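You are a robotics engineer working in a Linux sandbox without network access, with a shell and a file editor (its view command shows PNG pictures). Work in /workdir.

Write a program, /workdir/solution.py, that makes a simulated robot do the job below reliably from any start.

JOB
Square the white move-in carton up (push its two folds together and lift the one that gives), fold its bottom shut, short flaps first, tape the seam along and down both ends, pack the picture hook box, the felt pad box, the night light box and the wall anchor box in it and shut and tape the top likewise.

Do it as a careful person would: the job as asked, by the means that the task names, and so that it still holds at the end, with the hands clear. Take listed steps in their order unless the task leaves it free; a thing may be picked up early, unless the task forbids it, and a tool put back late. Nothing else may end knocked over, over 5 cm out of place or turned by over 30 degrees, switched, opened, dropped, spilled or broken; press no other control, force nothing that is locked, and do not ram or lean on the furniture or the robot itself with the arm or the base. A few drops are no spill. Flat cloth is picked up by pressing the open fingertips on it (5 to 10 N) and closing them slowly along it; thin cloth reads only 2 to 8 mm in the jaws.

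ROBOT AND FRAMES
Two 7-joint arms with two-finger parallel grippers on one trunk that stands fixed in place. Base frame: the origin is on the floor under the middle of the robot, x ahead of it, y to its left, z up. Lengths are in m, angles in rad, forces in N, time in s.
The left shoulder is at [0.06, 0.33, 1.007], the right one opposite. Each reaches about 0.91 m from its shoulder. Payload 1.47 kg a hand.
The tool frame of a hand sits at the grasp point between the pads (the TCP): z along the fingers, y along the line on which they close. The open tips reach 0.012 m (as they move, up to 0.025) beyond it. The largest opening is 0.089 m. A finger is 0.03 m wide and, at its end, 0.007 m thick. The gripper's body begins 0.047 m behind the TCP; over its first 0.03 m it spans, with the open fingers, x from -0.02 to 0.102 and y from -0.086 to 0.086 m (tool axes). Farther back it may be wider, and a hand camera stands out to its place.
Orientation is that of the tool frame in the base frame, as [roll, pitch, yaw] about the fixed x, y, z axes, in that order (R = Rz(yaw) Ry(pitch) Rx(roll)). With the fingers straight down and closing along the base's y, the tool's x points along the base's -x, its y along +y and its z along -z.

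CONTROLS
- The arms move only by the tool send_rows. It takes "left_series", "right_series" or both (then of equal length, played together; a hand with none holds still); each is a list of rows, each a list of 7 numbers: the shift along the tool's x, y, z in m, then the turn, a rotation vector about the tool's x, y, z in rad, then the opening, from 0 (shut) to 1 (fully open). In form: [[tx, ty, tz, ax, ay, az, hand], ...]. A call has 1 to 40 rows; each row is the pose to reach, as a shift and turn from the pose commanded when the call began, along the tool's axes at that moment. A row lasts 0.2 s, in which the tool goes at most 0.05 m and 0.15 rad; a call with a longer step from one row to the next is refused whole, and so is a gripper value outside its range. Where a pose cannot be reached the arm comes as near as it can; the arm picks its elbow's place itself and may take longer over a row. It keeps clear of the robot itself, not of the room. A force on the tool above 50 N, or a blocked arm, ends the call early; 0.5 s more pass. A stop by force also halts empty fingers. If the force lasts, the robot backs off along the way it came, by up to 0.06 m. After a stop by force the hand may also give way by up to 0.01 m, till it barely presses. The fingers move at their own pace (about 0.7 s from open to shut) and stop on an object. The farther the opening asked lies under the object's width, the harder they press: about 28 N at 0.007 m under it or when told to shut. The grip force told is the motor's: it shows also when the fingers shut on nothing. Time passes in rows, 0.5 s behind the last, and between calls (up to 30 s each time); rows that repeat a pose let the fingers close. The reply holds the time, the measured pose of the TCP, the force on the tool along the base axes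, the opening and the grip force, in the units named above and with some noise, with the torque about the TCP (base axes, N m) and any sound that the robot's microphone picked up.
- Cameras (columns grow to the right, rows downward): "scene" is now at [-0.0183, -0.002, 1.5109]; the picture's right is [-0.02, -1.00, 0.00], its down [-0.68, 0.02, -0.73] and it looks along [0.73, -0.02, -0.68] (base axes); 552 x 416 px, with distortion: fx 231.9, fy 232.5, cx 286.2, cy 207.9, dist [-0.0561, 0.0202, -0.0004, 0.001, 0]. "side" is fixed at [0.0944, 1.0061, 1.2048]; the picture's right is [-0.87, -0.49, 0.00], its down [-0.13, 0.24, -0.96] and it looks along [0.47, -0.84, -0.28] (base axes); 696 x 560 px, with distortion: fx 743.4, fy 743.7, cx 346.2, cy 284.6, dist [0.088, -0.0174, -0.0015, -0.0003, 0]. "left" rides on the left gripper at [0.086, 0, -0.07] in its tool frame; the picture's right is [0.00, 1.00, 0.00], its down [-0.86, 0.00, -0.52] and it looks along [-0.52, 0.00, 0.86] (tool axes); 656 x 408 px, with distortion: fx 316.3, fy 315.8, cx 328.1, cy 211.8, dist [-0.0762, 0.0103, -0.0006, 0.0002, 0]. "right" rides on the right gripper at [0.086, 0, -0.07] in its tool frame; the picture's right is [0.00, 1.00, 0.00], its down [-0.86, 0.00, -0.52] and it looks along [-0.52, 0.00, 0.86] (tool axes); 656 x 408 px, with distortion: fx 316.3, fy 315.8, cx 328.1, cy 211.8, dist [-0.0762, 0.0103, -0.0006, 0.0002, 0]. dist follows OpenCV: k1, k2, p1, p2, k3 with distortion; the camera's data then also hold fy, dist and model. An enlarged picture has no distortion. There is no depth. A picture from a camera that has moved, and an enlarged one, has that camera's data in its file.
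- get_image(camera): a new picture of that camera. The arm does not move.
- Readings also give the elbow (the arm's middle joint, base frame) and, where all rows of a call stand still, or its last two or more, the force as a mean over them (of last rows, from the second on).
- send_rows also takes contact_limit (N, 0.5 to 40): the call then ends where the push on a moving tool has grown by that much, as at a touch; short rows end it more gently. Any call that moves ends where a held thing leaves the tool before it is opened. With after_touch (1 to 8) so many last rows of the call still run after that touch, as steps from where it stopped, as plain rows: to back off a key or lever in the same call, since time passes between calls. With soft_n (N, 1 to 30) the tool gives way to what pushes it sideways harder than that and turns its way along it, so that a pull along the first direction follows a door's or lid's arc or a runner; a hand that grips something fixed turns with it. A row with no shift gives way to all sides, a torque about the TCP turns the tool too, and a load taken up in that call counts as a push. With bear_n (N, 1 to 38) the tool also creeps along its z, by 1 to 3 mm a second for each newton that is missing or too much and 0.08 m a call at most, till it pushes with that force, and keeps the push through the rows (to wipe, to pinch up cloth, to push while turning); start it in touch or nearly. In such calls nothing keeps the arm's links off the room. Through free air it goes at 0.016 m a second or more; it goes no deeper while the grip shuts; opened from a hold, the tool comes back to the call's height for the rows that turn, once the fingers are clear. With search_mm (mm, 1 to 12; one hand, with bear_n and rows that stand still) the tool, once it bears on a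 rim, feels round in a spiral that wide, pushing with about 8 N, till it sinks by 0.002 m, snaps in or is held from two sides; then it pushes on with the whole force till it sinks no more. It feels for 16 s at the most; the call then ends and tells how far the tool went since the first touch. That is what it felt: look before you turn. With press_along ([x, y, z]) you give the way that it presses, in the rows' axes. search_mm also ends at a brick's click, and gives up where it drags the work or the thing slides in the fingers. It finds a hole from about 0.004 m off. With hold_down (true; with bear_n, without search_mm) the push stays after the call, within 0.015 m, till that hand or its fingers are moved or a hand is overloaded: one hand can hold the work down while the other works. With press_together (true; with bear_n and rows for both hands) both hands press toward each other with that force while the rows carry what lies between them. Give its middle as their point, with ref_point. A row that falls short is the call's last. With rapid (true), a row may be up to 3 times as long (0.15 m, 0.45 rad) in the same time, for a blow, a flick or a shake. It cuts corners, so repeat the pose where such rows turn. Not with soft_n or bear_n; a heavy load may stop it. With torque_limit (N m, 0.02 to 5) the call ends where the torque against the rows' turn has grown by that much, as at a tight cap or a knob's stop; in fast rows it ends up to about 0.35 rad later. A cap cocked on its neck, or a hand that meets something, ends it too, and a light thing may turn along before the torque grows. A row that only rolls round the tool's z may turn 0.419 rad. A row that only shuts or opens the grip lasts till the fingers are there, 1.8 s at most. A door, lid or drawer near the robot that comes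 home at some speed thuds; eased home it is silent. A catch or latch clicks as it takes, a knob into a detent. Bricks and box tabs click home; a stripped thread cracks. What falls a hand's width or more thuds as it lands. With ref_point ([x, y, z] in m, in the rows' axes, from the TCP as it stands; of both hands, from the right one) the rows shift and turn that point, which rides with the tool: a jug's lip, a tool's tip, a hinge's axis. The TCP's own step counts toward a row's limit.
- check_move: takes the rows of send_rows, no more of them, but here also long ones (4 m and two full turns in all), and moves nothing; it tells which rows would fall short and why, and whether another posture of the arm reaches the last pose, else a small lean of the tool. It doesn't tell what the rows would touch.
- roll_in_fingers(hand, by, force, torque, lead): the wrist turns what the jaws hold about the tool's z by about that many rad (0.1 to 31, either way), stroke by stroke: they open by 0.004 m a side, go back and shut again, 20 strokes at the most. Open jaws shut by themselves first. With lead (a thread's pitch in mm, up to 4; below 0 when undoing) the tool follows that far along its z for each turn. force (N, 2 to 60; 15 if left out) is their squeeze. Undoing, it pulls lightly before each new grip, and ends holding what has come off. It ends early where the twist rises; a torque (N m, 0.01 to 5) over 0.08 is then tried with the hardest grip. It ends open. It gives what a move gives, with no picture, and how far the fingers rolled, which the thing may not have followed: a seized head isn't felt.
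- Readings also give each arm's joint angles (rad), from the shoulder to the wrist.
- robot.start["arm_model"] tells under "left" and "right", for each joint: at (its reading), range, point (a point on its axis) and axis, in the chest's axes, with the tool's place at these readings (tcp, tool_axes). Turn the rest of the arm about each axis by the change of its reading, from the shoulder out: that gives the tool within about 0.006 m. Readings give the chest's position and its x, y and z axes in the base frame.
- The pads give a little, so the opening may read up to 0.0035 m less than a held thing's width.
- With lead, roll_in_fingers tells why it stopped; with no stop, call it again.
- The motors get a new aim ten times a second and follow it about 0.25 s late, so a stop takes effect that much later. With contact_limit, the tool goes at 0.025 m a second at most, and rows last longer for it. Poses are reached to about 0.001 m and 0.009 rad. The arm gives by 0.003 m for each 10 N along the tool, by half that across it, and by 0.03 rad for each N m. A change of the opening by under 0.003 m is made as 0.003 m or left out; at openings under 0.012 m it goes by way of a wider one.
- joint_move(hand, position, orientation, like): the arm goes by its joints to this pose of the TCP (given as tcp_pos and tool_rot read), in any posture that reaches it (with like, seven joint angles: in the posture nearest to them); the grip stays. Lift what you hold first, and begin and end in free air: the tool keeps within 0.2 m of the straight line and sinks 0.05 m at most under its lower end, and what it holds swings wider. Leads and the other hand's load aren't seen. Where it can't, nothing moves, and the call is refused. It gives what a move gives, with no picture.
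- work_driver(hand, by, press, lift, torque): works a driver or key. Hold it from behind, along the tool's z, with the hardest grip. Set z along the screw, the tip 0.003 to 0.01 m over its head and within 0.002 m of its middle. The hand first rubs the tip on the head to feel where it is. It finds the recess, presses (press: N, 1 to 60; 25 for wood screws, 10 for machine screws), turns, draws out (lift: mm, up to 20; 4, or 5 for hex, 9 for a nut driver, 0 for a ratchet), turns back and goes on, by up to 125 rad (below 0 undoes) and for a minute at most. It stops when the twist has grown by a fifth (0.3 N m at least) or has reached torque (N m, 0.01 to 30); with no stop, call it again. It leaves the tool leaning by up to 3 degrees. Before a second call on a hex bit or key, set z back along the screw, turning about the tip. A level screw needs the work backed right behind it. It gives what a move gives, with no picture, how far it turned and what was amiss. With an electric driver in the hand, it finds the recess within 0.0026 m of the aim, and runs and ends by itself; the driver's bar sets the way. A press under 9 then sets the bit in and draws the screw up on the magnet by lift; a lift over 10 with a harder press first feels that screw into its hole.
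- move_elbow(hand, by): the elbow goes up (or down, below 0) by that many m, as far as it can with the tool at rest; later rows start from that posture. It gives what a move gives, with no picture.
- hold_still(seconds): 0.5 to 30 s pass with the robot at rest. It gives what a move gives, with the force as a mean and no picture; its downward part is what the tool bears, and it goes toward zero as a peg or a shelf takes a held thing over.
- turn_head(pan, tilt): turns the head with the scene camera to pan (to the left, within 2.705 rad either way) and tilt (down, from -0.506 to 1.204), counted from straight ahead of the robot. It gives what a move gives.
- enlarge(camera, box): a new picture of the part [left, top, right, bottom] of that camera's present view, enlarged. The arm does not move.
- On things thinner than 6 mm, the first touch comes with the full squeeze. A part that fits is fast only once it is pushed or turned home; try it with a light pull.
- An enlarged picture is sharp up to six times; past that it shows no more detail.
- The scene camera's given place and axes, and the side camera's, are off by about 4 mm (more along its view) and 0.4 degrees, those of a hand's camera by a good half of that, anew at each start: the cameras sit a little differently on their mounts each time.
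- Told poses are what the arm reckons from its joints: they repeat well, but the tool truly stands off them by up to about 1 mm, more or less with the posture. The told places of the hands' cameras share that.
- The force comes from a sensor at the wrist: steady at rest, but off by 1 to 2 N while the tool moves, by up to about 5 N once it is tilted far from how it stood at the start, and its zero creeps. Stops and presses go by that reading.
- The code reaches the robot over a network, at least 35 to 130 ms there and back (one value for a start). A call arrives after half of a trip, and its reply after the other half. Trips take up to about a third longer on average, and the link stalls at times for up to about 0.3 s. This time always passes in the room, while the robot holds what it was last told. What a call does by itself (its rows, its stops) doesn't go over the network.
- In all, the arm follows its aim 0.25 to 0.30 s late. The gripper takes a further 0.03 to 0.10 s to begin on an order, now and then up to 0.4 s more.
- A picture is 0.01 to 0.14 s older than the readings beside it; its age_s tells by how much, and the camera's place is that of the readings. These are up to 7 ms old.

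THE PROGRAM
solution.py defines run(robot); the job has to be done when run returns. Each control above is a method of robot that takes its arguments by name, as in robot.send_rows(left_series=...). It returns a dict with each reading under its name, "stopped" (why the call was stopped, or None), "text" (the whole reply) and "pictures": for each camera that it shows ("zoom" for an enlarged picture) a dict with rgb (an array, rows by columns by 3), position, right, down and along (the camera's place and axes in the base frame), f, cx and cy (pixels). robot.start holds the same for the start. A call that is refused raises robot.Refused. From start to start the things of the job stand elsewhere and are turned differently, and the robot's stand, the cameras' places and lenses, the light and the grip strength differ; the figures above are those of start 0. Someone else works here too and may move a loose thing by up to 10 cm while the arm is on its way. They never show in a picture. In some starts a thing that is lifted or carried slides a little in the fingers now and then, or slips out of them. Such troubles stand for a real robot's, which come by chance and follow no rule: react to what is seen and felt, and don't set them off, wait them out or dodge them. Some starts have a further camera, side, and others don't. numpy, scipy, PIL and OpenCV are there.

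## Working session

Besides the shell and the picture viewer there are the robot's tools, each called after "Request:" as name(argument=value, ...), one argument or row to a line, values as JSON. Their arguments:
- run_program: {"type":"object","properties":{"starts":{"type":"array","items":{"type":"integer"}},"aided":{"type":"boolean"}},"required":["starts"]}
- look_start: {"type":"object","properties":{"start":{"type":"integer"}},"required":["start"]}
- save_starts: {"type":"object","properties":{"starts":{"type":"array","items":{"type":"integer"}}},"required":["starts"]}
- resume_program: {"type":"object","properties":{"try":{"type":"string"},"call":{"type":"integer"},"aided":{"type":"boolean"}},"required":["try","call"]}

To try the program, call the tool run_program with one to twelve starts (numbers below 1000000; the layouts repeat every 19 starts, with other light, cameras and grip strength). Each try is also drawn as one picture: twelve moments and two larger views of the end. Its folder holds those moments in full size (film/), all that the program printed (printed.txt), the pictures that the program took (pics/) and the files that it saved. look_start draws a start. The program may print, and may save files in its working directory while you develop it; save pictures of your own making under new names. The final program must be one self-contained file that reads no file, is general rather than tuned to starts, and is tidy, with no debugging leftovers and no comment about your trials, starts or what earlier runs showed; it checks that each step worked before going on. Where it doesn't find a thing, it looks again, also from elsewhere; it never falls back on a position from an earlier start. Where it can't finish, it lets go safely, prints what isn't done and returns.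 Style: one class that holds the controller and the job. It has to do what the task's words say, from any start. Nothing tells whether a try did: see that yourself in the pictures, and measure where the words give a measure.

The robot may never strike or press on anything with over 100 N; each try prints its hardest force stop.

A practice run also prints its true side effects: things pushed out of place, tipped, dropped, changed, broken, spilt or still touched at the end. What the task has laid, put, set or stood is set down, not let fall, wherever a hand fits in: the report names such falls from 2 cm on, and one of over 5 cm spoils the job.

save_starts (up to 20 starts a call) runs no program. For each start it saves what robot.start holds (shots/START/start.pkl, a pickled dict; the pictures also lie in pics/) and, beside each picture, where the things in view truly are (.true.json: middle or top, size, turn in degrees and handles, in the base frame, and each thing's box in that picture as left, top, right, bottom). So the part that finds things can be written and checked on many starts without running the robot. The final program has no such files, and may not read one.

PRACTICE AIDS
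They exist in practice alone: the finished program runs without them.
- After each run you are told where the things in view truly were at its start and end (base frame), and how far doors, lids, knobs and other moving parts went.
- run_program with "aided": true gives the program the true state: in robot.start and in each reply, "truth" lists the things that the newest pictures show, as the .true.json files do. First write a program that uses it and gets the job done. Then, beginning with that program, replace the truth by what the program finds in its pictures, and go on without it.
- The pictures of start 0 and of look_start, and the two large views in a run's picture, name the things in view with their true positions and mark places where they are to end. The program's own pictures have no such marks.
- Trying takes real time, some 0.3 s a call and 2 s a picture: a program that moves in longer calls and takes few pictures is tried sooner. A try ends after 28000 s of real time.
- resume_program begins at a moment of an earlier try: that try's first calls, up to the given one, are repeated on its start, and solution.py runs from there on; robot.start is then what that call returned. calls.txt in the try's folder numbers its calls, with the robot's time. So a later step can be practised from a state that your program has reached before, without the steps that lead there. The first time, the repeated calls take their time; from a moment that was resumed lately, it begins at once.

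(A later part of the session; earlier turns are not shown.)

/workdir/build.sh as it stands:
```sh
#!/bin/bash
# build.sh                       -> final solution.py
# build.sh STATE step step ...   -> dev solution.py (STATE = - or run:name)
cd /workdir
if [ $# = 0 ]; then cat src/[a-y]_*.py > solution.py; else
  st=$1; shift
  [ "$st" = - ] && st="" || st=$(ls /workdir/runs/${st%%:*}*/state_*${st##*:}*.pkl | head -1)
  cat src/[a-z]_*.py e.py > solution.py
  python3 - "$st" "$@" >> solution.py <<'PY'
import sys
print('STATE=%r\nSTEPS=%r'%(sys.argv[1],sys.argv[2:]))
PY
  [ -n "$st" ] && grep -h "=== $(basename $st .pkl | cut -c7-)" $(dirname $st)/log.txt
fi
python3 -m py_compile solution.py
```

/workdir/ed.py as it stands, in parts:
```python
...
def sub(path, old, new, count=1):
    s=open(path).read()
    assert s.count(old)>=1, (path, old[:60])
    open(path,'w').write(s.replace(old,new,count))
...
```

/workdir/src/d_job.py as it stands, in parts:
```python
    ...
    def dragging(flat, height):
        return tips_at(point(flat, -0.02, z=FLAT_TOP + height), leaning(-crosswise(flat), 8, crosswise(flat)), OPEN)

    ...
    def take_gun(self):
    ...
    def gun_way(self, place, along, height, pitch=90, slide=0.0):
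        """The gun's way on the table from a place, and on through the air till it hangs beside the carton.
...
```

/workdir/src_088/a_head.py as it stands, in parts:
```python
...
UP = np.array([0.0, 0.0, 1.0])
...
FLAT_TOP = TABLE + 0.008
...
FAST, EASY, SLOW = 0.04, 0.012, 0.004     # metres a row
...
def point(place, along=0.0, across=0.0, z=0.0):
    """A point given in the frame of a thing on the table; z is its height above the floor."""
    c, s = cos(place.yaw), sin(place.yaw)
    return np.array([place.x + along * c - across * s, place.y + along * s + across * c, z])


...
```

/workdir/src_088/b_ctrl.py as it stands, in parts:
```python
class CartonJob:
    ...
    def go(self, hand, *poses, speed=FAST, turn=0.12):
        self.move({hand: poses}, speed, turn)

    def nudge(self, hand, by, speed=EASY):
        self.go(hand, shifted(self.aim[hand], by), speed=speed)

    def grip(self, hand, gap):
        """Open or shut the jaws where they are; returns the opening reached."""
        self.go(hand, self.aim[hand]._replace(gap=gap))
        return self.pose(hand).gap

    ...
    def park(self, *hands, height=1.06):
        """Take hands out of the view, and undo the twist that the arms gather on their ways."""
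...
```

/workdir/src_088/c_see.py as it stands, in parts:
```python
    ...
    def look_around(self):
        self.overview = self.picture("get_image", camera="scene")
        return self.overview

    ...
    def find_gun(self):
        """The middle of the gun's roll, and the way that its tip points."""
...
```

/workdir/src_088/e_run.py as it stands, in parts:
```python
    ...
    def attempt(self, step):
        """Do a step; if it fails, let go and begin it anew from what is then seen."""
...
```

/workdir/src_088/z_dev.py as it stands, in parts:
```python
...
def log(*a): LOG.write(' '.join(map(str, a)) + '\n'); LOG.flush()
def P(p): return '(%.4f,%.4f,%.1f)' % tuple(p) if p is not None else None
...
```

```bash
cd /workdir && grep -nE 'spot|Trouble|where|=== |found|!!' runs/089_start99*/log.txt | cut -c1-190 | head -60; for s in 110 104 109 106 29; do echo == $s; grep -E 'spot|!!' runs/089_start$s/log.txt | cut -c1-150; done
```

```text
1:=== s00 call 0 t=0 carton None L-0.4,0.1,-0.2,1.7,0.0,1.3,2.5 R1.3,-0.7,-0.7,2.1,-0.4,1.6,-2.4
13:=== s01 call 14 t=20 carton (0.5884,-0.3228,-121.1) L-0.5,-0.1,-0.3,1.8,-0.0,1.4,-0.7 R-0.7,-0.1,-0.1,1.8,-0.0,1.4,-0.8
24:  found 2 (0.5904,-0.3208,-120.0) lw=90 
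26:  spot (0.5892,-0.3252,-119.4) -> (0.5192,-0.2752,-119.4) room 0.062 foot 0.028 reach [0.043 0.152 0.229 0.243 0.019 0.077]
38:  spot (0.5292,-0.2802,-124.8) -> (0.5192,-0.2102,-124.8) room 0.078 foot 0.023 reach [0.049 0.102 0.232 0.255 0.016 0.069]
52:  spot (0.5198,-0.2214,-130.2) -> (0.5198,-0.1114,-130.2) room 0.016 foot 0.019 reach [0.061 0.074 0.26  0.229 0.017 0.115]
63:  spot (0.5179,-0.1302,-136.0) -> (0.5079,-0.0902,-136.0) room 0.003 foot 0.003 reach [0.052 0.053 0.259 0.228 0.004 0.137]
76:  spot (0.5079,-0.0958,-140.0) -> (0.4979,-0.0958,-140.0) room -0.004 foot -0.009 reach [ 0.042  0.036  0.248  0.238 -0.008  0.141]
93:!! Trouble: left hand out of reach, approached as far as the arm can: row 7 (row 7: the arm is stretched; short by 0.005 m and 0.052 rad)
94:  where attempt:1704 square_up:994 lift_fold:1032 play:1016 move:549
95:=== trouble78 call 78 t=132 carton (0.5079,-0.0958,-140.0) L0.2,1.4,0.4,0.4,0.2,1.7,-0.6 R-0.4,-0.3,0.9,2.5,0.6,0.5,0.9
123:  found 30 (0.4871,-0.1060,-140.5) lw=90 
144:!! Trouble: left hand out of reach, approached as far as the arm can: row 1 (row 1: the arm is stretched; short by 0.007 m and 0.035 rad)
145:  where attempt:1704 square_up:994 lift_fold:1032 play:1016 move:549
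146:=== trouble107 call 107 t=193 carton (0.4871,-0.1060,-140.5) L0.1,1.4,0.6,0.4,0.0,1.7,-0.5 R-0.5,-0.3,1.0,2.5,0.6,0.5,1.0
175:  found 2 (0.4947,-0.1117,-140.2) lw=90 
177:  spot (0.4915,-0.1129,-139.8) -> (0.5015,-0.0929,-139.8) room -0.008 foot -0.005 reach [ 0.041  0.041  0.253  0.234 -0.01   0.144]
190:  spot (0.4959,-0.0892,-139.4) -> (0.4959,-0.0892,-139.4) room -0.001 foot -0.011 reach [ 0.049  0.038  0.25   0.237 -0.001  0.142]
211:!! Trouble: left hand out of reach, approached as far as the arm can: row 1 (row 1: the arm is stretched; short by 0.012 m and 0.07 rad)
212:  where attempt:1704 square_up:994 lift_fold:1032 play:1016 move:549
213:=== trouble150 call 150 t=273 carton (0.4959,-0.0892,-139.4) L0.1,1.4,0.7,0.4,-0.0,1.8,-0.5 R-0.7,-0.3,1.2,2.4,0.6,0.5,0.9
242:  found 45 (0.4689,-0.0872,-138.7) lw=90 
278:!! Trouble: the carton does not stand as it should
279:  where attempt:1704 square_up:987 find_tube:748 find_shape:1801 find_shape:732
280:=== trouble177 call 177 t=353 carton (0.4689,-0.0872,-138.7) L-0.5,0.9,0.9,0.9,0.1,2.1,-0.5 R-0.1,-0.9,0.4,2.7,0.6,1.1,0.9
309:!! Trouble: the carton does not stand as it should
310:  where attempt:1704 square_up:987 find_tube:748 find_shape:1801 find_shape:732
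311:=== trouble187 call 187 t=377 carton (0.4689,-0.0872,-138.7) L-0.8,-0.1,-0.0,1.8,0.0,1.4,-0.8 R-0.7,-0.1,-0.0,1.8,-0.0,1.4,-0.8
332:!! Trouble: the carton does not stand as it should
333:  where attempt:1704 square_up:987 find_tube:748 find_shape:1801 find_shape:732
334:=== trouble189 call 189 t=377 carton (0.4689,-0.0872,-138.7) L-0.8,-0.1,-0.0,1.8,0.0,1.4,-0.8 R-0.7,-0.1,-0.0,1.8,-0.0,1.4,-0.8
335:File "solution.py", line 987, in square_up File "solution.py", line 748, in find_tube File "solution.py", line 1801, in find_shape File "solution.py", line 732, in find_shape <run_path>.
336:=== fail call 189 t=377 carton (0.4689,-0.0872,-138.7) L-0.8,-0.1,-0.0,1.8,0.0,1.4,-0.8 R-0.7,-0.1,-0.0,1.8,-0.0,1.4,-0.8
== 110
  spot (0.7085,-0.2711,88.6) -> (0.5485,-0.2411,88.6) room -0.007 foot -0.009 reach [ 0.222  0.157  0.017 -0.009  0.085  0.061]
  spot (0.5673,-0.2467,91.0) -> (0.5473,-0.2367,91.0) room -0.009 foot -0.006 reach [ 0.214  0.169  0.023 -0.005  0.094  0.052]
  spot (0.5510,-0.2404,91.4) -> (0.5510,-0.2404,91.4) room -0.005 foot -0.003 reach [ 0.207  0.165  0.017 -0.01   0.089  0.046]
== 104
  spot (0.6360,-0.3068,-99.8) -> (0.5060,-0.2768,-99.8) room 0.014 foot 0.038 reach [0.143 0.234 0.235 0.234 0.14  0.071]
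  spot (0.5179,-0.2787,-103.8) -> (0.4979,-0.2787,-103.8) room 0.014 foot 0.023 reach [0.132 0.209 0.223 0.225 0.125 0.059]
  spot (0.5023,-0.2781,-104.6) -> (0.4923,-0.2881,-104.6) room 0.017 foot 0.017 reach [0.127 0.205 0.217 0.218 0.121 0.053]
== 109
  spot (0.6262,-0.2933,-67.8) -> (0.5262,-0.2633,-67.8) room -0.004 foot 0.001 reach [0.232 0.138 0.228 0.251 0.257 0.183]
  spot (0.5394,-0.2683,-72.0) -> (0.5194,-0.2783,-72.0) room -0.001 foot 0.007 reach [0.219 0.155 0.239 0.259 0.247 0.166]
  spot (0.5237,-0.2758,-72.6) -> (0.5137,-0.2758,-72.6) room 0.005 foot 0.003 reach [0.224 0.163 0.246 0.253 0.251 0.157]
== 106
  spot (0.5889,-0.3556,-88.4) -> (0.4589,-0.3756,-88.4) room 0.002 foot 0.001 reach [0.152 0.22  0.22  0.199 0.171 0.102]
  spot (0.4814,-0.3706,-88.2) -> (0.4714,-0.3706,-88.2) room -0.005 foot 0.013 reach [0.148 0.213 0.23  0.21  0.166 0.109]
== 29
  spot (0.6361,-0.3471,-104.9) -> (0.5961,-0.2971,-104.9) room 0.049 foot 0.072 reach [0.034 0.221 0.204 0.201 0.024 0.151]
  spot (0.6023,-0.3046,-109.9) -> (0.5723,-0.2846,-109.9) room 0.077 foot 0.041 reach [0.038 0.248 0.232 0.225 0.022 0.126]
  spot (0.5767,-0.2889,-113.1) -> (0.5667,-0.2689,-113.1) room 0.083 foot 0.031 reach [0.036 0.221 0.241 0.229 0.016 0.121]
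  spot (0.5692,-0.2721,-114.7) -> (0.5592,-0.2621,-114.7) room 0.086 foot 0.022 reach [0.038 0.204 0.249 0.236 0.016 0.115]
```

```bash
cd /workdir && python3 - <<'EOF'
from ed import *
sub(D,'''point(flat, -0.02, z=FLAT_TOP + height)''','''point(flat, 0.025, z=FLAT_TOP + height)''')
EOF
grep -n "def between" -A5 src/a_head.py; grep -n "def lying_pose" -A4 src/a_head.py; grep -n "def joined" -A4 src/a_head.py; sed -n 80,128p src/z_dev.py; cat e.py; ./build.sh - '0:2'
```

```text
114:def between(start, end, share):
115-    return Place(*(a + (b - a) * share for a, b in zip(start, end)))
116-
117-
118-def apart(one, other):
119-    return math.hypot(one.x - other.x, one.y - other.y)
169:def lying_pose(place, z=0.0):
170-    return Pose(point(place, z=z), frame(UP, heading(place.yaw)))
171-
172-
173-def swing_twist(axes):
155:def joined(outer, inner):
156-    """A pose that is given in the frame of another, in the frame that holds that one."""
157-    return Pose(outer.at + outer.axes @ inner.at, outer.axes @ inner.axes, inner.gap)
158-
159-
        return r
    def fit_box(s, *a):
        r = super().fit_box(*a); s.lastbox = r[0]; return r
    def note(s, *a): log('  note', *a)
    def best_spot(s, wish, yaws, zones, foot, poses, swept=None, butt=None):
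        r = super().best_spot(wish, yaws, zones, foot, poses, swept, butt)
        if butt is not None: log('  note butt %.3f' % np.linalg.norm(placed(r, butt) - SHOULDERS['right']))
        log('  spot', P(wish), '->', P(r), 'room %.3f foot %.3f reach' % (s.room(placed(r, zones)[None])[0], placed(r, foot)[:, 0].min() - s.table_edge), np.round([spare_reach(h, p) for h, p in poses(r)], 3))
        im = np.repeat(np.clip(128 + s.clearance * 1500, 0, 255).astype(np.uint8)[..., None], 3, 2); im[s.clearance < 0] = (200, 0, 0)
        for q in ((placed(r, zones)[:, :2] - MAP_CORNER) / MAP_CELL).astype(int): im[q[0], q[1]] = (0, 0, 255)
        im[int((s.table_edge - MAP_CORNER[0]) / MAP_CELL)] = (0, 255, 0)
        Image.fromarray(im[::-1, ::-1]).save('spot_%03d.png' % s.n)
        return r
    def save(s, name):
        d = {k: v for k, v in s.__dict__.items() if k != 'robot' and not callable(v)}
        pickle.dump(json.loads('{}') or freeze(d), open('state_%s.pkl' % name, 'wb')); log('=== %s call %d t=%.0f carton %s' % (name, s.n, s.reply['clock'], P(s.carton)), *[h[0].upper() + ','.join('%.1f' % q for q in s.reply[h + '_joint angles']) for h in HANDS])
    def load(s, path):
        s.__dict__.update(thaw(pickle.load(open(path, 'rb')))); s.reply = dict(s.reply, **{k: v for k, v in s.robot.start.items() if k.startswith(('left_', 'right_'))}); s.said = {}
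    def snap(s, at, radius=0.25): s.look_at(np.array(at, float), radius)
def freeze(o):
    if o is GUN: return {'__gun': 1}
    if isinstance(o, (Pose, Place, Box, Shape)): return {'__nt': type(o).__name__, 'v': [freeze(x) for x in o]}
    if isinstance(o, dict): return {k: freeze(v) for k, v in o.items()}
    if isinstance(o, (list, tuple)): return type(o)(freeze(x) for x in o)
    return o
def thaw(o):
    if isinstance(o, dict) and '__gun' in o: return GUN
    if isinstance(o, dict): return globals()[o['__nt']](*[thaw(x) for x in o['v']]) if '__nt' in o else {k: thaw(v) for k, v in o.items()}
    if isinstance(o, (list, tuple)): return type(o)(thaw(x) for x in o)
    return o
def print(*a): log('!!', *a)
def run(robot):
    j = Dev(robot)
    if STATE: j.load(STATE)
    todo = [s for _, steps in j.stages() for s in steps]
    steps = []
    for s in STEPS:
        m = re.fullmatch(r'(\d*):(\d*)(!?)', s)
        steps += [(i, todo[i], m.group(3)) for i in range(int(m.group(1) or 0), int(m.group(2) or len(todo)))] if m else [(None, s, '!')]
    try:
        for k, (i, step, once) in enumerate(steps):
            if i is None:
                j.save('x%d' % k); exec(step if '(' in step else 'j.%s()' % step, dict(globals(), j=j))
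            else:
                j.save('s%02d' % i); step() if once else j.attempt(step)
        j.save('end')
    except Exception:
        log(*[l.strip()[-70:] for l in traceback.format_exc().split('\n')[1:] if 'File' in l][2:], traceback.format_exc().split('\n')[-2]); j.save('fail')
        if j.carton: j.snap(point(j.carton, z=0.85), 0.35)
def stepwise(j):
    """dev: cut the wall strokes of lay_tape into 4 mm calls"""
    go=j.go
    def slow(hand,*poses,speed=FAST,turn=0.12):
        d=poses[0].at-j.aim[hand].at
        if speed==0.006 and len(poses)==1 and abs(d[2])>0.03 and np.hypot(*d[:2])<0.005:
            a=j.aim[hand]
            for s in np.linspace(0,1,int(abs(d[2])/0.004)+1)[1:]:
                go(hand,poses[0]._replace(at=a.at+d*s),speed=speed); g=joined(j.pose('right'),inverse(j.gun_hold)); log('  note depth %.1f'%(1000*(j.middle+HEIGHT/2+CARD/2-(g.at+g.axes@ROLLER)[2])))
        else: go(hand,*poses,speed=speed,turn=turn)
    j.go=slow
def shots(j):
    j.park('right'); j.look_around(); t=j.T['red tape gun']; c=np.array(t['centre']); log('  note gun',t); j.snap(c,0.22)
    j.travel({'right':within_reach('right',Pose(c+[-0.07,0,0.19],leaning(-AHEAD,20,AHEAD),0.06))},1.03); j.picture('get_image',camera='right'); j.park('right')
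def lifts(j,n):
    j.carton=Place(0.63,-0.15,-14); j.middle=UPRIGHT
    for k in range(n):
        try:
            j.take_gun(); t0=j.reply['clock']; j.carton=Place(0.6,-0.3,-14)
            w=sum(j.gun_way(j.gun,0.145,0.055),[])
            j.go('right',*w,speed=0.025,turn=0.09); j.check_hold()
            for _ in range(3): j.nudge('right',0.002*UP)
            log('  note lift',k,'t=%.1f'%(j.reply['clock']-t0))
            j.put_gun_back()
        except Trouble as t:
            log('!!',t,k,'t=%.1f'%(j.reply['clock']-t0),j.held); j.snap(j.pose('right').at,0.3); j.withdraw(); j.look_around(); g=j.T['red tape gun']; log('  note gun',g['centre'],g.get('yaw'),g.get('tilt'))
            if g.get('tilt',0)>20 or abs(g.get('yaw',0))>60: shots(j); return
def boxlifts(j,n):
    j.carton=Place(0.3,-0.5,0)
    for k in range(n):
        box=BOXES[k%4]
        try:
            j.carton=Place(0.62,-0.4,0); hand,turn,pitch=j.take_box(box); t0=j.reply['clock']; up=j.aim[hand]; grip=joined(lying_pose(j.lastbox,BOARD),j.box_hold(box,turn,pitch))._replace(gap=None)
            for _ in range(2):
                j.travel({hand:j.packing(Place(0.6,-0.1,-14),box,0.2,15)},0.99); j.wait(2); j.travel({hand:up},0.99)
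            j.go(hand,shifted(grip,0.04*UP)); log('  note lift',k,'t=%.1f'%(j.reply['clock']-t0)); j.set_down(hand,grip); j.nudge(hand,0.1*UP); j.park(hand,height=0.98)
        except Trouble as t:
            log('!!',t,k,'t=%.1f'%(j.reply['clock']-t0),j.held); j.withdraw(); j.look_around(); g=j.T[box.name]; log('  note box',g); j.snap(g['centre'],0.12)
```

Request:
run_program(
  starts=[99,109,29],
)

```text
start 99: the program ran to its end; ended at 111 s after 53 calls; force stops 0; side effects: none; picture: runs/090_start99/film.png
truly, at the start (base frame, m): white move-in carton middle [0.628, -0.256, 0.742], turned -120.0 degrees; picture hook box middle [0.729, 0.182, 0.766], turned 109.0 degrees; white move-in carton inside top [0.59, -0.234, 0.818], turned -120.0 degrees; felt pad box middle [0.691, 0.292, 0.763], turned 109.0 degrees; night light box middle [0.635, 0.149, 0.768], turned 109.0 degrees; wall anchor box middle [0.596, 0.258, 0.765], turned 109.0 degrees; white move-in carton back bottom flap middle [0.476, -0.342, 0.751], turned to 0.0 degrees (shut 90.0, open 0.0); white move-in carton right bottom flap middle [0.462, -0.374, 0.744], turned to -0.0 degrees (shut 90.0, open 0.0); white move-in carton front bottom flap middle [0.552, -0.212, 0.742], turned to 0.0 degrees (shut 90.0, open 0.0); white move-in carton left bottom flap middle [0.573, -0.183, 0.748], turned to 0.0 degrees (shut 90.0, open 0.0); white move-in carton back wall middle [0.553, -0.386, 0.751], turned to 178.0 degrees (shut 90.0, open 0.0); white move-in carton left wall middle [0.646, -0.226, 0.748], turned to 2.0 degrees (shut 90.0, open 0.0); white move-in carton back top flap middle [0.63, -0.431, 0.751], turned to 0.0 degrees (shut 90.0, open 0.0)
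truly, at the end (base frame, m): white move-in carton middle [0.558, -0.198, 0.742], turned -121.0 degrees; picture hook box middle [0.729, 0.182, 0.766], turned 109.0 degrees; white move-in carton inside top [0.519, -0.176, 0.818], turned -121.0 degrees; felt pad box middle [0.691, 0.292, 0.763], turned 109.0 degrees; night light box middle [0.635, 0.149, 0.768], turned 109.0 degrees; wall anchor box middle [0.596, 0.258, 0.765], turned 109.0 degrees; white move-in carton right wall middle [0.502, -0.291, 0.819], turned to 92.6 degrees (shut 90.0, open 0.0); white move-in carton right bottom flap middle [0.429, -0.248, 0.819], turned to -0.0 degrees (shut 90.0, open 0.0); white move-in carton right top flap middle [0.575, -0.335, 0.819], turned to -0.0 degrees (shut 90.0, open 0.0); white move-in carton back wall middle [0.561, -0.192, 0.895], turned to 87.4 degrees (shut 90.0, open 0.0); white move-in carton back bottom flap middle [0.485, -0.147, 0.895], turned to 0.0 degrees (shut 90.0, open 0.0); white move-in carton back top flap middle [0.637, -0.238, 0.895], turned to 0.0 degrees (shut 90.0, open 0.0); spares board middle [0.663, 0.22, 0.744], turned 109.0 degrees; white move-in carton left bottom flap middle [0.544, -0.056, 0.819], turned to 0.0 degrees (shut 90.0, open 0.0); white move-in carton left wall middle [0.617, -0.099, 0.819], turned to 92.6 degrees (shut 90.0, open 0.0); white move-in carton front bottom flap middle [0.481, -0.153, 0.742], turned to 0.1 degrees (shut 90.0, open 0.0)
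truly, parts that move: white move-in carton back bottom flap turns from 90 (shut) to 0 (open) degrees: 0 at the start, 0 to 0 on the way, 0 at the end; white move-in carton right bottom flap turns from 90 (shut) to 0 (open) degrees: -0 at the start, -0 to -0 on the way, -0 at the end; white move-in carton front bottom flap turns from 90 (shut) to 0 (open) degrees: 0 at the start, 0 to 0.1 on the way, 0.1 at the end; white move-in carton left bottom flap turns from 90 (shut) to 0 (open) degrees: 0 at the start, 0 to 0 on the way, 0 at the end; white move-in carton back wall turns from 90 (shut) to 0 (open) degrees: 178 at the start, 45 to 178 on the way, 87.4 at the end; white move-in carton left wall turns from 90 (shut) to 0 (open) degrees: 2 at the start, 2 to 135 on the way, 92.6 at the end; white move-in carton back top flap turns from 90 (shut) to 0 (open) degrees: 0 at the start, 0 to 0 on the way, 0 at the end; white move-in carton front top flap turns from 90 (shut) to 0 (open) degrees: 0 at the start, 0 to 0 on the way, 0 at the end

start 109: the program ran to its end; ended at 108 s after 56 calls; force stops 0; side effects: none; picture: runs/090_start109/film.png
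truly, at the start (base frame, m): white move-in carton middle [0.596, -0.222, 0.742], turned -68.0 degrees; picture hook box middle [0.61, 0.174, 0.766], turned -134.0 degrees; white move-in carton inside top [0.555, -0.238, 0.818], turned -68.0 degrees; felt pad box middle [0.53, 0.09, 0.763], turned -134.0 degrees; night light box middle [0.682, 0.105, 0.768], turned -134.0 degrees; wall anchor box middle [0.602, 0.021, 0.765], turned -134.0 degrees; white move-in carton front bottom flap middle [0.514, -0.255, 0.742], turned to 0.0 degrees (shut 90.0, open 0.0); white move-in carton left bottom flap middle [0.504, -0.221, 0.748], turned to 0.0 degrees (shut 90.0, open 0.0); spares board middle [0.606, 0.097, 0.744], turned -134.0 degrees; white move-in carton back bottom flap middle [0.569, -0.394, 0.751], turned to 0.0 degrees (shut 90.0, open 0.0); white move-in carton left wall middle [0.583, -0.189, 0.748], turned to 2.0 degrees (shut 90.0, open 0.0); white move-in carton right bottom flap middle [0.586, -0.425, 0.744], turned to -0.0 degrees (shut 90.0, open 0.0); white move-in carton back wall middle [0.652, -0.361, 0.751], turned to 178.0 degrees (shut 90.0, open 0.0); white move-in carton right wall middle [0.665, -0.394, 0.744], turned to 2.0 degrees (shut 90.0, open 0.0); white move-in carton left top flap middle [0.662, -0.158, 0.748], turned to 0.0 degrees (shut 90.0, open 0.0); white move-in carton front top flap middle [0.679, -0.189, 0.742], turned to 0.0 degrees (shut 90.0, open 0.0)
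truly, at the end (base frame, m): white move-in carton middle [0.495, -0.209, 0.742], turned -71.0 degrees; picture hook box middle [0.61, 0.174, 0.766], turned -134.0 degrees; white move-in carton inside top [0.453, -0.224, 0.818], turned -71.0 degrees; felt pad box middle [0.53, 0.09, 0.763], turned -134.0 degrees; night light box middle [0.682, 0.105, 0.768], turned -134.0 degrees; wall anchor box middle [0.602, 0.021, 0.765], turned -134.0 degrees; white move-in carton right wall middle [0.531, -0.311, 0.819], turned to 92.6 degrees (shut 90.0, open 0.0); white move-in carton right bottom flap middle [0.451, -0.34, 0.819], turned to -0.1 degrees (shut 90.0, open 0.0); white move-in carton right top flap middle [0.611, -0.283, 0.819], turned to -0.1 degrees (shut 90.0, open 0.0); white move-in carton back wall middle [0.493, -0.203, 0.895], turned to 87.4 degrees (shut 90.0, open 0.0); white move-in carton back bottom flap middle [0.409, -0.232, 0.895], turned to 0.1 degrees (shut 90.0, open 0.0); white move-in carton back top flap middle [0.576, -0.173, 0.895], turned to 0.1 degrees (shut 90.0, open 0.0); red tape gun middle [0.607, -0.557, 0.769], turned -3.0 degrees; white move-in carton left wall middle [0.457, -0.1, 0.819], turned to 92.6 degrees (shut 90.0, open 0.0); white move-in carton left bottom flap middle [0.377, -0.129, 0.819], turned to -0.0 degrees (shut 90.0, open 0.0); white move-in carton left top flap middle [0.537, -0.072, 0.819], turned to -0.0 degrees (shut 90.0, open 0.0)
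truly, parts that move: white move-in carton front bottom flap turns from 90 (shut) to 0 (open) degrees: 0 at the start, 0 to 0 on the way, 0 at the end; white move-in carton left bottom flap turns from 90 (shut) to 0 (open) degrees: 0 at the start, 0 to 0 on the way, -0 at the end; white move-in carton back bottom flap turns from 90 (shut) to 0 (open) degrees: 0 at the start, 0 to 0.1 on the way, 0.1 at the end; white move-in carton left wall turns from 90 (shut) to 0 (open) degrees: 2 at the start, 2 to 135 on the way, 92.6 at the end; white move-in carton right bottom flap turns from 90 (shut) to 0 (open) degrees: -0 at the start, -0.1 to -0 on the way, -0.1 at the end; white move-in carton back wall turns from 90 (shut) to 0 (open) degrees: 178 at the start, 45 to 178 on the way, 87.4 at the end; white move-in carton right wall turns from 90 (shut) to 0 (open) degrees: 2 at the start, 2 to 135 on the way, 92.6 at the end; white move-in carton left top flap turns from 90 (shut) to 0 (open) degrees: 0 at the start, 0 to 0 on the way, -0 at the end

start 29: the program ran to its end; ended at 104 s after 56 calls; force stops 0; side effects: none; picture: runs/090_start29/film.png
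truly, at the start (base frame, m): white move-in carton middle [0.655, -0.277, 0.742], turned -106.0 degrees; picture hook box middle [0.63, 0.131, 0.766], turned 78.0 degrees; white move-in carton inside top [0.612, -0.265, 0.818], turned -106.0 degrees; felt pad box middle [0.655, 0.245, 0.763], turned 78.0 degrees; night light box middle [0.533, 0.152, 0.768], turned 78.0 degrees; wall anchor box middle [0.557, 0.266, 0.765], turned 78.0 degrees; white move-in carton front bottom flap middle [0.569, -0.252, 0.742], turned to 0.0 degrees (shut 90.0, open 0.0); white move-in carton left bottom flap middle [0.583, -0.22, 0.748], turned to 0.0 degrees (shut 90.0, open 0.0); white move-in carton back bottom flap middle [0.528, -0.396, 0.751], turned to 0.0 degrees (shut 90.0, open 0.0); white move-in carton right bottom flap middle [0.522, -0.431, 0.744], turned to -0.0 degrees (shut 90.0, open 0.0); spares board middle [0.594, 0.198, 0.744], turned 78.0 degrees; white move-in carton left wall middle [0.664, -0.243, 0.748], turned to 2.0 degrees (shut 90.0, open 0.0); white move-in carton back wall middle [0.613, -0.421, 0.751], turned to 178.0 degrees (shut 90.0, open 0.0)
truly, at the end (base frame, m): white move-in carton middle [0.598, -0.237, 0.742], turned -107.0 degrees; picture hook box middle [0.63, 0.131, 0.766], turned 78.0 degrees; white move-in carton inside top [0.555, -0.224, 0.818], turned -107.0 degrees; felt pad box middle [0.655, 0.245, 0.763], turned 78.0 degrees; night light box middle [0.533, 0.152, 0.768], turned 78.0 degrees; wall anchor box middle [0.557, 0.266, 0.765], turned 78.0 degrees; white move-in carton right wall middle [0.565, -0.34, 0.819], turned to 92.6 degrees (shut 90.0, open 0.0); white move-in carton right bottom flap middle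 [0.484, -0.315, 0.819], turned to -0.0 degrees (shut 90.0, open 0.0); white move-in carton right top flap middle [0.646, -0.366, 0.819], turned to -0.0 degrees (shut 90.0, open 0.0); white move-in carton back wall middle [0.6, -0.23, 0.895], turned to 87.4 degrees (shut 90.0, open 0.0); white move-in carton back bottom flap middle [0.515, -0.204, 0.895], turned to 0.0 degrees (shut 90.0, open 0.0); white move-in carton back top flap middle [0.685, -0.257, 0.895], turned to 0.0 degrees (shut 90.0, open 0.0); spares board middle [0.594, 0.198, 0.744], turned 78.0 degrees; white move-in carton left wall middle [0.632, -0.127, 0.819], turned to 92.6 degrees (shut 90.0, open 0.0); white move-in carton left bottom flap middle [0.551, -0.101, 0.819], turned to 0.0 degrees (shut 90.0, open 0.0); red tape gun middle [0.675, -0.626, 0.769], turned 7.0 degrees
truly, parts that move: white move-in carton front bottom flap turns from 90 (shut) to 0 (open) degrees: 0 at the start, 0 to 0.1 on the way, 0.1 at the end; white move-in carton left bottom flap turns from 90 (shut) to 0 (open) degrees: 0 at the start, 0 to 0 on the way, 0 at the end; white move-in carton back bottom flap turns from 90 (shut) to 0 (open) degrees: 0 at the start, 0 to 0 on the way, 0 at the end; white move-in carton right bottom flap turns from 90 (shut) to 0 (open) degrees: -0 at the start, -0 to -0 on the way, -0 at the end; white move-in carton left wall turns from 90 (shut) to 0 (open) degrees: 2 at the start, 2 to 135 on the way, 92.6 at the end; white move-in carton back wall turns from 90 (shut) to 0 (open) degrees: 178 at the start, 45 to 178 on the way, 87.4 at the end; white move-in carton right wall turns from 90 (shut) to 0 (open) degrees: 2 at the start, 2 to 135 on the way, 92.6 at the end; white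 move-in carton back top flap turns from 90 (shut) to 0 (open) degrees: 0 at the start, 0 to 0 on the way, 0 at the end
```

```bash
cd /workdir && cat >> e.py <<'EOF'
def halfway(j,slide):
    j.take_gun(); low,high=j.gun_way(j.gun_home,-0.17,0.05,72,slide)
    j.go('right',*low[:3],speed=EASY,turn=0.07); j.held['right']=None; j.grip('right',0.06); j.nudge('right',0.12*UP); j.park('right'); j.look_around()
    log('  note home',P(j.gun_home)); j.attempt(j.fetch_gun); log('  note after',P(j.find_gun()),'home',P(j.gun_home))
EOF
./build.sh 088_start95:s07 'halfway(j,0.4)' 'halfway(j,0.55)' '8:9'
```

```text
=== s07 call 194 t=411 carton (0.6285,-0.1505,-13.5) L-0.8,-0.1,-0.0,1.8,0.0,1.4,-0.8 R-0.6,-0.1,-0.1,1.8,-0.0,1.4,-0.8
```

Request:
resume_program(
  try="088_start95",
  call=194,
)

```text
start 95: the program ran to its end; ended at 567 s after 76 calls; force stops 0; side effects: none; picture: runs/091_start95/film.png
truly, at the start (base frame, m): picture hook box middle [0.805, 0.281, 0.766], turned -172.0 degrees; white move-in carton inside top [0.645, -0.23, 0.818], turned -90.0 degrees; felt pad box middle [0.69, 0.264, 0.763], turned -172.0 degrees; night light box middle [0.82, 0.182, 0.768], turned -172.0 degrees; wall anchor box middle [0.705, 0.165, 0.765], turned -172.0 degrees; white move-in carton left bottom flap middle [0.605, -0.195, 0.748], turned to 0.0 degrees (shut 90.0, open 0.0); white move-in carton front bottom flap middle [0.601, -0.23, 0.742], turned to 0.0 degrees (shut 90.0, open 0.0); white move-in carton back bottom flap middle [0.601, -0.38, 0.751], turned to 0.0 degrees (shut 90.0, open 0.0); white move-in carton right bottom flap middle [0.605, -0.415, 0.744], turned to -0.0 degrees (shut 90.0, open 0.0); white move-in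 carton left wall middle [0.69, -0.195, 0.748], turned to 2.0 degrees (shut 90.0, open 0.0); white move-in carton back wall middle [0.69, -0.38, 0.751], turned to 178.0 degrees (shut 90.0, open 0.0)
truly, at the end (base frame, m): white move-in carton middle [0.611, -0.223, 0.792], turned 166.0 degrees; picture hook box middle [0.805, 0.281, 0.766], turned -172.0 degrees; white move-in carton inside top [0.63, -0.148, 0.748], turned 166.0 degrees; felt pad box middle [0.69, 0.264, 0.763], turned -172.0 degrees; night light box middle [0.82, 0.182, 0.768], turned -172.0 degrees; wall anchor box middle [0.705, 0.165, 0.765], turned -172.0 degrees; white move-in carton front top flap middle [0.611, -0.222, 0.881], turned to 0.7 degrees (shut 90.0, open 0.0); white move-in carton back top flap middle [0.645, -0.073, 0.881], turned to 0.9 degrees (shut 90.0, open 0.0); white move-in carton back wall middle [0.645, -0.073, 0.792], turned to 91.7 degrees (shut 90.0, open 0.0); white move-in carton left top flap middle [0.736, -0.176, 0.877], turned to -0.0 degrees (shut 90.0, open 0.0); white move-in carton right top flap middle [0.52, -0.12, 0.877], turned to 0.2 degrees (shut 90.0, open 0.0); white move-in carton front bottom flap middle [0.62, -0.186, 0.742], turned to 90.3 degrees (shut 90.0, open 0.0); white move-in carton left wall middle [0.736, -0.176, 0.792], turned to 88.3 degrees (shut 90.0, open 0.0); white move-in carton right wall middle [0.52, -0.12, 0.792], turned to 88.3 degrees (shut 90.0, open 0.0); white move-in carton back bottom flap middle [0.636, -0.11, 0.742], turned to 90.3 degrees (shut 90.0, open 0.0); white move-in carton left bottom flap middle [0.699, -0.167, 0.746], turned to 91.0 degrees (shut 90.0, open 0.0)
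truly, parts that move: white move-in carton left bottom flap turns from 90 (shut) to 0 (open) degrees: 0 at the start, 0 to 155.5 on the way, 91 at the end; white move-in carton front bottom flap turns from 90 (shut) to 0 (open) degrees: 0 at the start, -0.2 to 90.5 on the way, 90.3 at the end; white move-in carton back bottom flap turns from 90 (shut) to 0 (open) degrees: 0 at the start, -1.5 to 90.4 on the way, 90.3 at the end; white move-in carton right bottom flap turns from 90 (shut) to 0 (open) degrees: -0 at the start, -0 to 150.5 on the way, 90.3 at the end; white move-in carton left wall turns from 90 (shut) to 0 (open) degrees: 2 at the start, 2 to 135 on the way, 88.3 at the end; white move-in carton back wall turns from 90 (shut) to 0 (open) degrees: 178 at the start, 45 to 178 on the way, 91.7 at the end; white move-in carton right wall turns from 90 (shut) to 0 (open) degrees: 2 at the start, 2 to 135 on the way, 88.3 at the end; white move-in carton back top flap turns from 90 (shut) to 0 (open) degrees: 0 at the start, -1.9 to 1.3 on the way, 0.9 at the end
```

```bash
cd /workdir && grep -vE '^  fit' runs/091_start95/log.txt | cut -c1-150 | head -70
```

```text
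=== x0 call 194 t=411 carton (0.6285,-0.1505,-13.5) L-0.8,-0.1,-0.0,1.8,0.0,1.4,-0.8 R-0.6,-0.1,-0.1,1.8,-0.0,1.4,-0.8
195 R0.673,-0.593,0.905 F0.4,0.3,-3.9 | 
197 R0.672,-0.592,0.812 F0.2,0.1,-4.1 | 
198 R0.672,-0.592,0.776 F-0.1,-0.1,0.2 | 
199 R0.672,-0.592,0.776 F-0.5,0.6,-0.1 w0.0220 | 
  note pitch 0 grip 27.5
201 R0.521,-0.427,0.776 F0.1,0.2,0.2 w0.0220 | 
202 R0.521,-0.427,0.777 F-0.1,-0.1,0.2 | 
203 R0.522,-0.427,0.897 F-0.1,0.2,0.2 | 
204 R0.380,-0.640,1.080 F-0.1,0.0,0.0 | 
205 R0.380,-0.639,1.080 F-0.2,0.0,0.2 JOINTMOVE | 
  note home (0.7565,-0.5677,0.3)
210 R0.520,-0.427,0.906 F-0.2,-0.2,-0.1 QR-0.6,-0.1,0.4,2.5,0.0,0.4,0.1 | 
212 R0.520,-0.425,0.812 F-0.2,0.0,-0.4 | 
213 R0.519,-0.426,0.776 F0.2,0.0,0.4 | 
214 R0.519,-0.426,0.777 F1.1,0.3,0.3 w0.0220 | 
  note pitch 0 grip 27.8
216 R0.672,-0.593,0.777 F1.2,-1.6,-2.2 w0.0220 | 
217 R0.673,-0.593,0.776 F0.0,-0.2,0.4 | 
218 R0.673,-0.594,0.895 F0.1,0.0,0.2 | 
219 R0.381,-0.641,1.080 F0.3,0.1,0.7 | 
  note after (0.7571,-0.5669,1.5) home (0.7565,-0.5677,0.3)
=== x1 call 221 t=463 carton (0.6285,-0.1505,-13.5) L-0.8,-0.1,-0.0,1.8,0.0,1.4,-0.8 R-1.0,-0.1,0.2,1.8,0.0,1.4,-0.8
222 R0.674,-0.593,0.906 F0.4,-0.5,0.7 | 
224 R0.673,-0.592,0.812 F0.0,0.0,0.5 | 
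225 R0.673,-0.592,0.775 F0.0,-0.1,-0.6 | 
226 R0.673,-0.592,0.776 F-0.3,0.4,-0.5 w0.0220 | 
  note pitch 0 grip 27.9
228 R0.487,-0.384,0.777 F0.3,-0.1,3.0 w0.0220 | 
229 R0.488,-0.384,0.778 F0.0,0.0,0.0 | 
230 R0.488,-0.383,0.898 F0.2,-0.1,0.3 | 
231 R0.380,-0.641,1.080 F0.0,-0.2,0.0 | 
  note home (0.7565,-0.5677,0.3)
236 R0.485,-0.385,0.907 F0.0,-0.2,0.0 QR-0.5,-0.3,0.4,2.6,0.1,0.4,0.1 | 
238 R0.486,-0.384,0.811 F0.0,-0.2,-0.1 | 
239 R0.486,-0.383,0.777 F0.1,0.1,0.1 | 
240 R0.485,-0.383,0.777 F-0.8,0.7,0.1 w0.0220 | 
  note pitch 0 grip 28.3
242 R0.673,-0.592,0.777 F1.4,-1.0,-2.6 w0.0220 | 
243 R0.673,-0.593,0.776 F-0.1,0.1,0.1 | 
244 R0.674,-0.593,0.896 F0.1,0.4,-0.4 | 
245 R0.381,-0.640,1.081 F-0.2,0.0,0.0 | 
  note after (0.7579,-0.5661,1.5) home (0.7565,-0.5677,0.3)
=== s08 call 247 t=514 carton (0.6285,-0.1505,-13.5) L-0.8,-0.1,-0.0,1.8,0.0,1.4,-0.8 R-1.0,-0.1,0.2,1.8,0.0,1.4,-0.8
  note butt 0.338
  spot (0.6300,-0.1500,-14.0) -> (0.6300,-0.1500,-14.0) room 0.079 foot 0.022 reach [0.059 0.12  0.031 0.036 0.035 0.111 0.042 0.079 0.049 0.037 0.022
  note butt 0.338
  spot (0.6300,-0.1500,-14.0) -> (0.6300,-0.1500,-14.0) room 0.079 foot 0.022 reach [0.059 0.12  0.031 0.036 0.035]
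  found 0.866 (0.6290,-0.1510,-13.5) lw=90 
249 L0.646,-0.011,1.049 F-0.4,0.1,0.2 R0.588,-0.278,1.046 F-0.1,0.3,-0.2 | 
250 L0.645,-0.009,1.053 F0.0,-0.1,0.6 | 
252 L0.659,-0.024,0.982 F0.3,-0.5,0.6 R0.588,-0.273,0.974 F0.1,-0.1,-0.2 QR-0.8,-0.2,1.0,2.4,2.4,0.4,-0.6 | 
253 L0.658,-0.028,0.884 F0.3,-0.1,-0.4 R0.588,-0.267,0.874 F0.1,0.0,-0.1 QR-0.9,0.2,1.0,2.4,2.9,0.5,-1.4 | 
254 L0.657,-0.049,0.884 F-4.0,-12.0,-1.0 R0.595,-0.245,0.873 F2.7,11.9,0.1 QR-0.8,0.3,0.9,2.4,3.0,0.5,-1.5 | 
255 L0.658,-0.049,0.935 F-4.6,-11.0,2.0 R0.613,-0.248,0.932 F3.8,11.1,0.5 | 
256 L0.658,-0.048,0.877 F-4.4,-11.9,1.5 R0.614,-0.247,0.874 F4.4,12.0,0.1 | 
257 L0.660,-0.027,0.869 F-0.3,0.2,1.1 R0.606,-0.271,0.865 F0.0,0.0,0.4 | 
258 L0.652,-0.005,1.039 F-0.1,0.0,0.1 R0.596,-0.284,1.037 F-0.1,0.3,0.2 | 
259 L0.380,0.641,1.081 F0.1,0.0,1.3 R0.380,-0.640,1.080 F-0.1,0.4,0.3 | 
  found 0.85175 (0.6335,-0.1530,-13.8) lw=90 
261 L0.639,0.023,1.046 F0.2,0.4,1.1 R0.580,-0.300,1.045 F0.0,0.3,0.0 QR-0.2,-0.3,0.3,2.4,1.0,0.4,0.7 | 
262 L0.650,-0.011,1.040 F-0.3,0.1,0.5 R0.592,-0.281,1.032 F-0.1,0.0,0.0 QR-0.2,-0.2,0.3,2.4,1.2,0.2,0.7 | 
264 L0.664,-0.024,0.970 F-0.3,0.0,1.0 R0.591,-0.275,0.960 F-0.1,0.2,0.0 QR-0.2,-0.1,0.3,2.4,2.6,0.3,-0.8 | 
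265 L0.663,-0.030,0.870 F-0.2,-0.1,0.8 R0.592,-0.269,0.860 F-0.1,0.3,-0.1 QR-0.3,0.2,0.4,2.4,2.8,0.5,-1.2 | 
266 L0.661,-0.051,0.870 F-0.4,-13.3,-1.9 R0.600,-0.247,0.860 F1.8,12.2,-1.0 QR-0.2,0.2,0.4,2.4,3.0,0.5,-1.3 | 
267 L0.658,-0.049,0.894 F-2.6,-11.1,0.4 R0.614,-0.248,0.890 F3.0,11.6,1.3 | 
268 L0.657,-0.049,0.819 F-3.0,-11.4,0.6 R0.614,-0.248,0.815 F2.6,11.8,0.8 | 
269 L0.660,-0.027,0.810 F-0.2,0.2,-0.2 R0.606,-0.271,0.805 F-0.2,0.0,0.7 | 
270 L0.663,-0.013,0.981 F0.1,-0.4,-0.2 R0.596,-0.284,0.978 F0.1,-0.2,0.2 | 
=== end call 270 t=567 carton (0.6300,-0.1500,-14.0) L0.1,0.8,0.4,0.9,0.2,1.3,1.7 R-0.3,0.2,0.2,1.9,0.5,1.1,1.5
```

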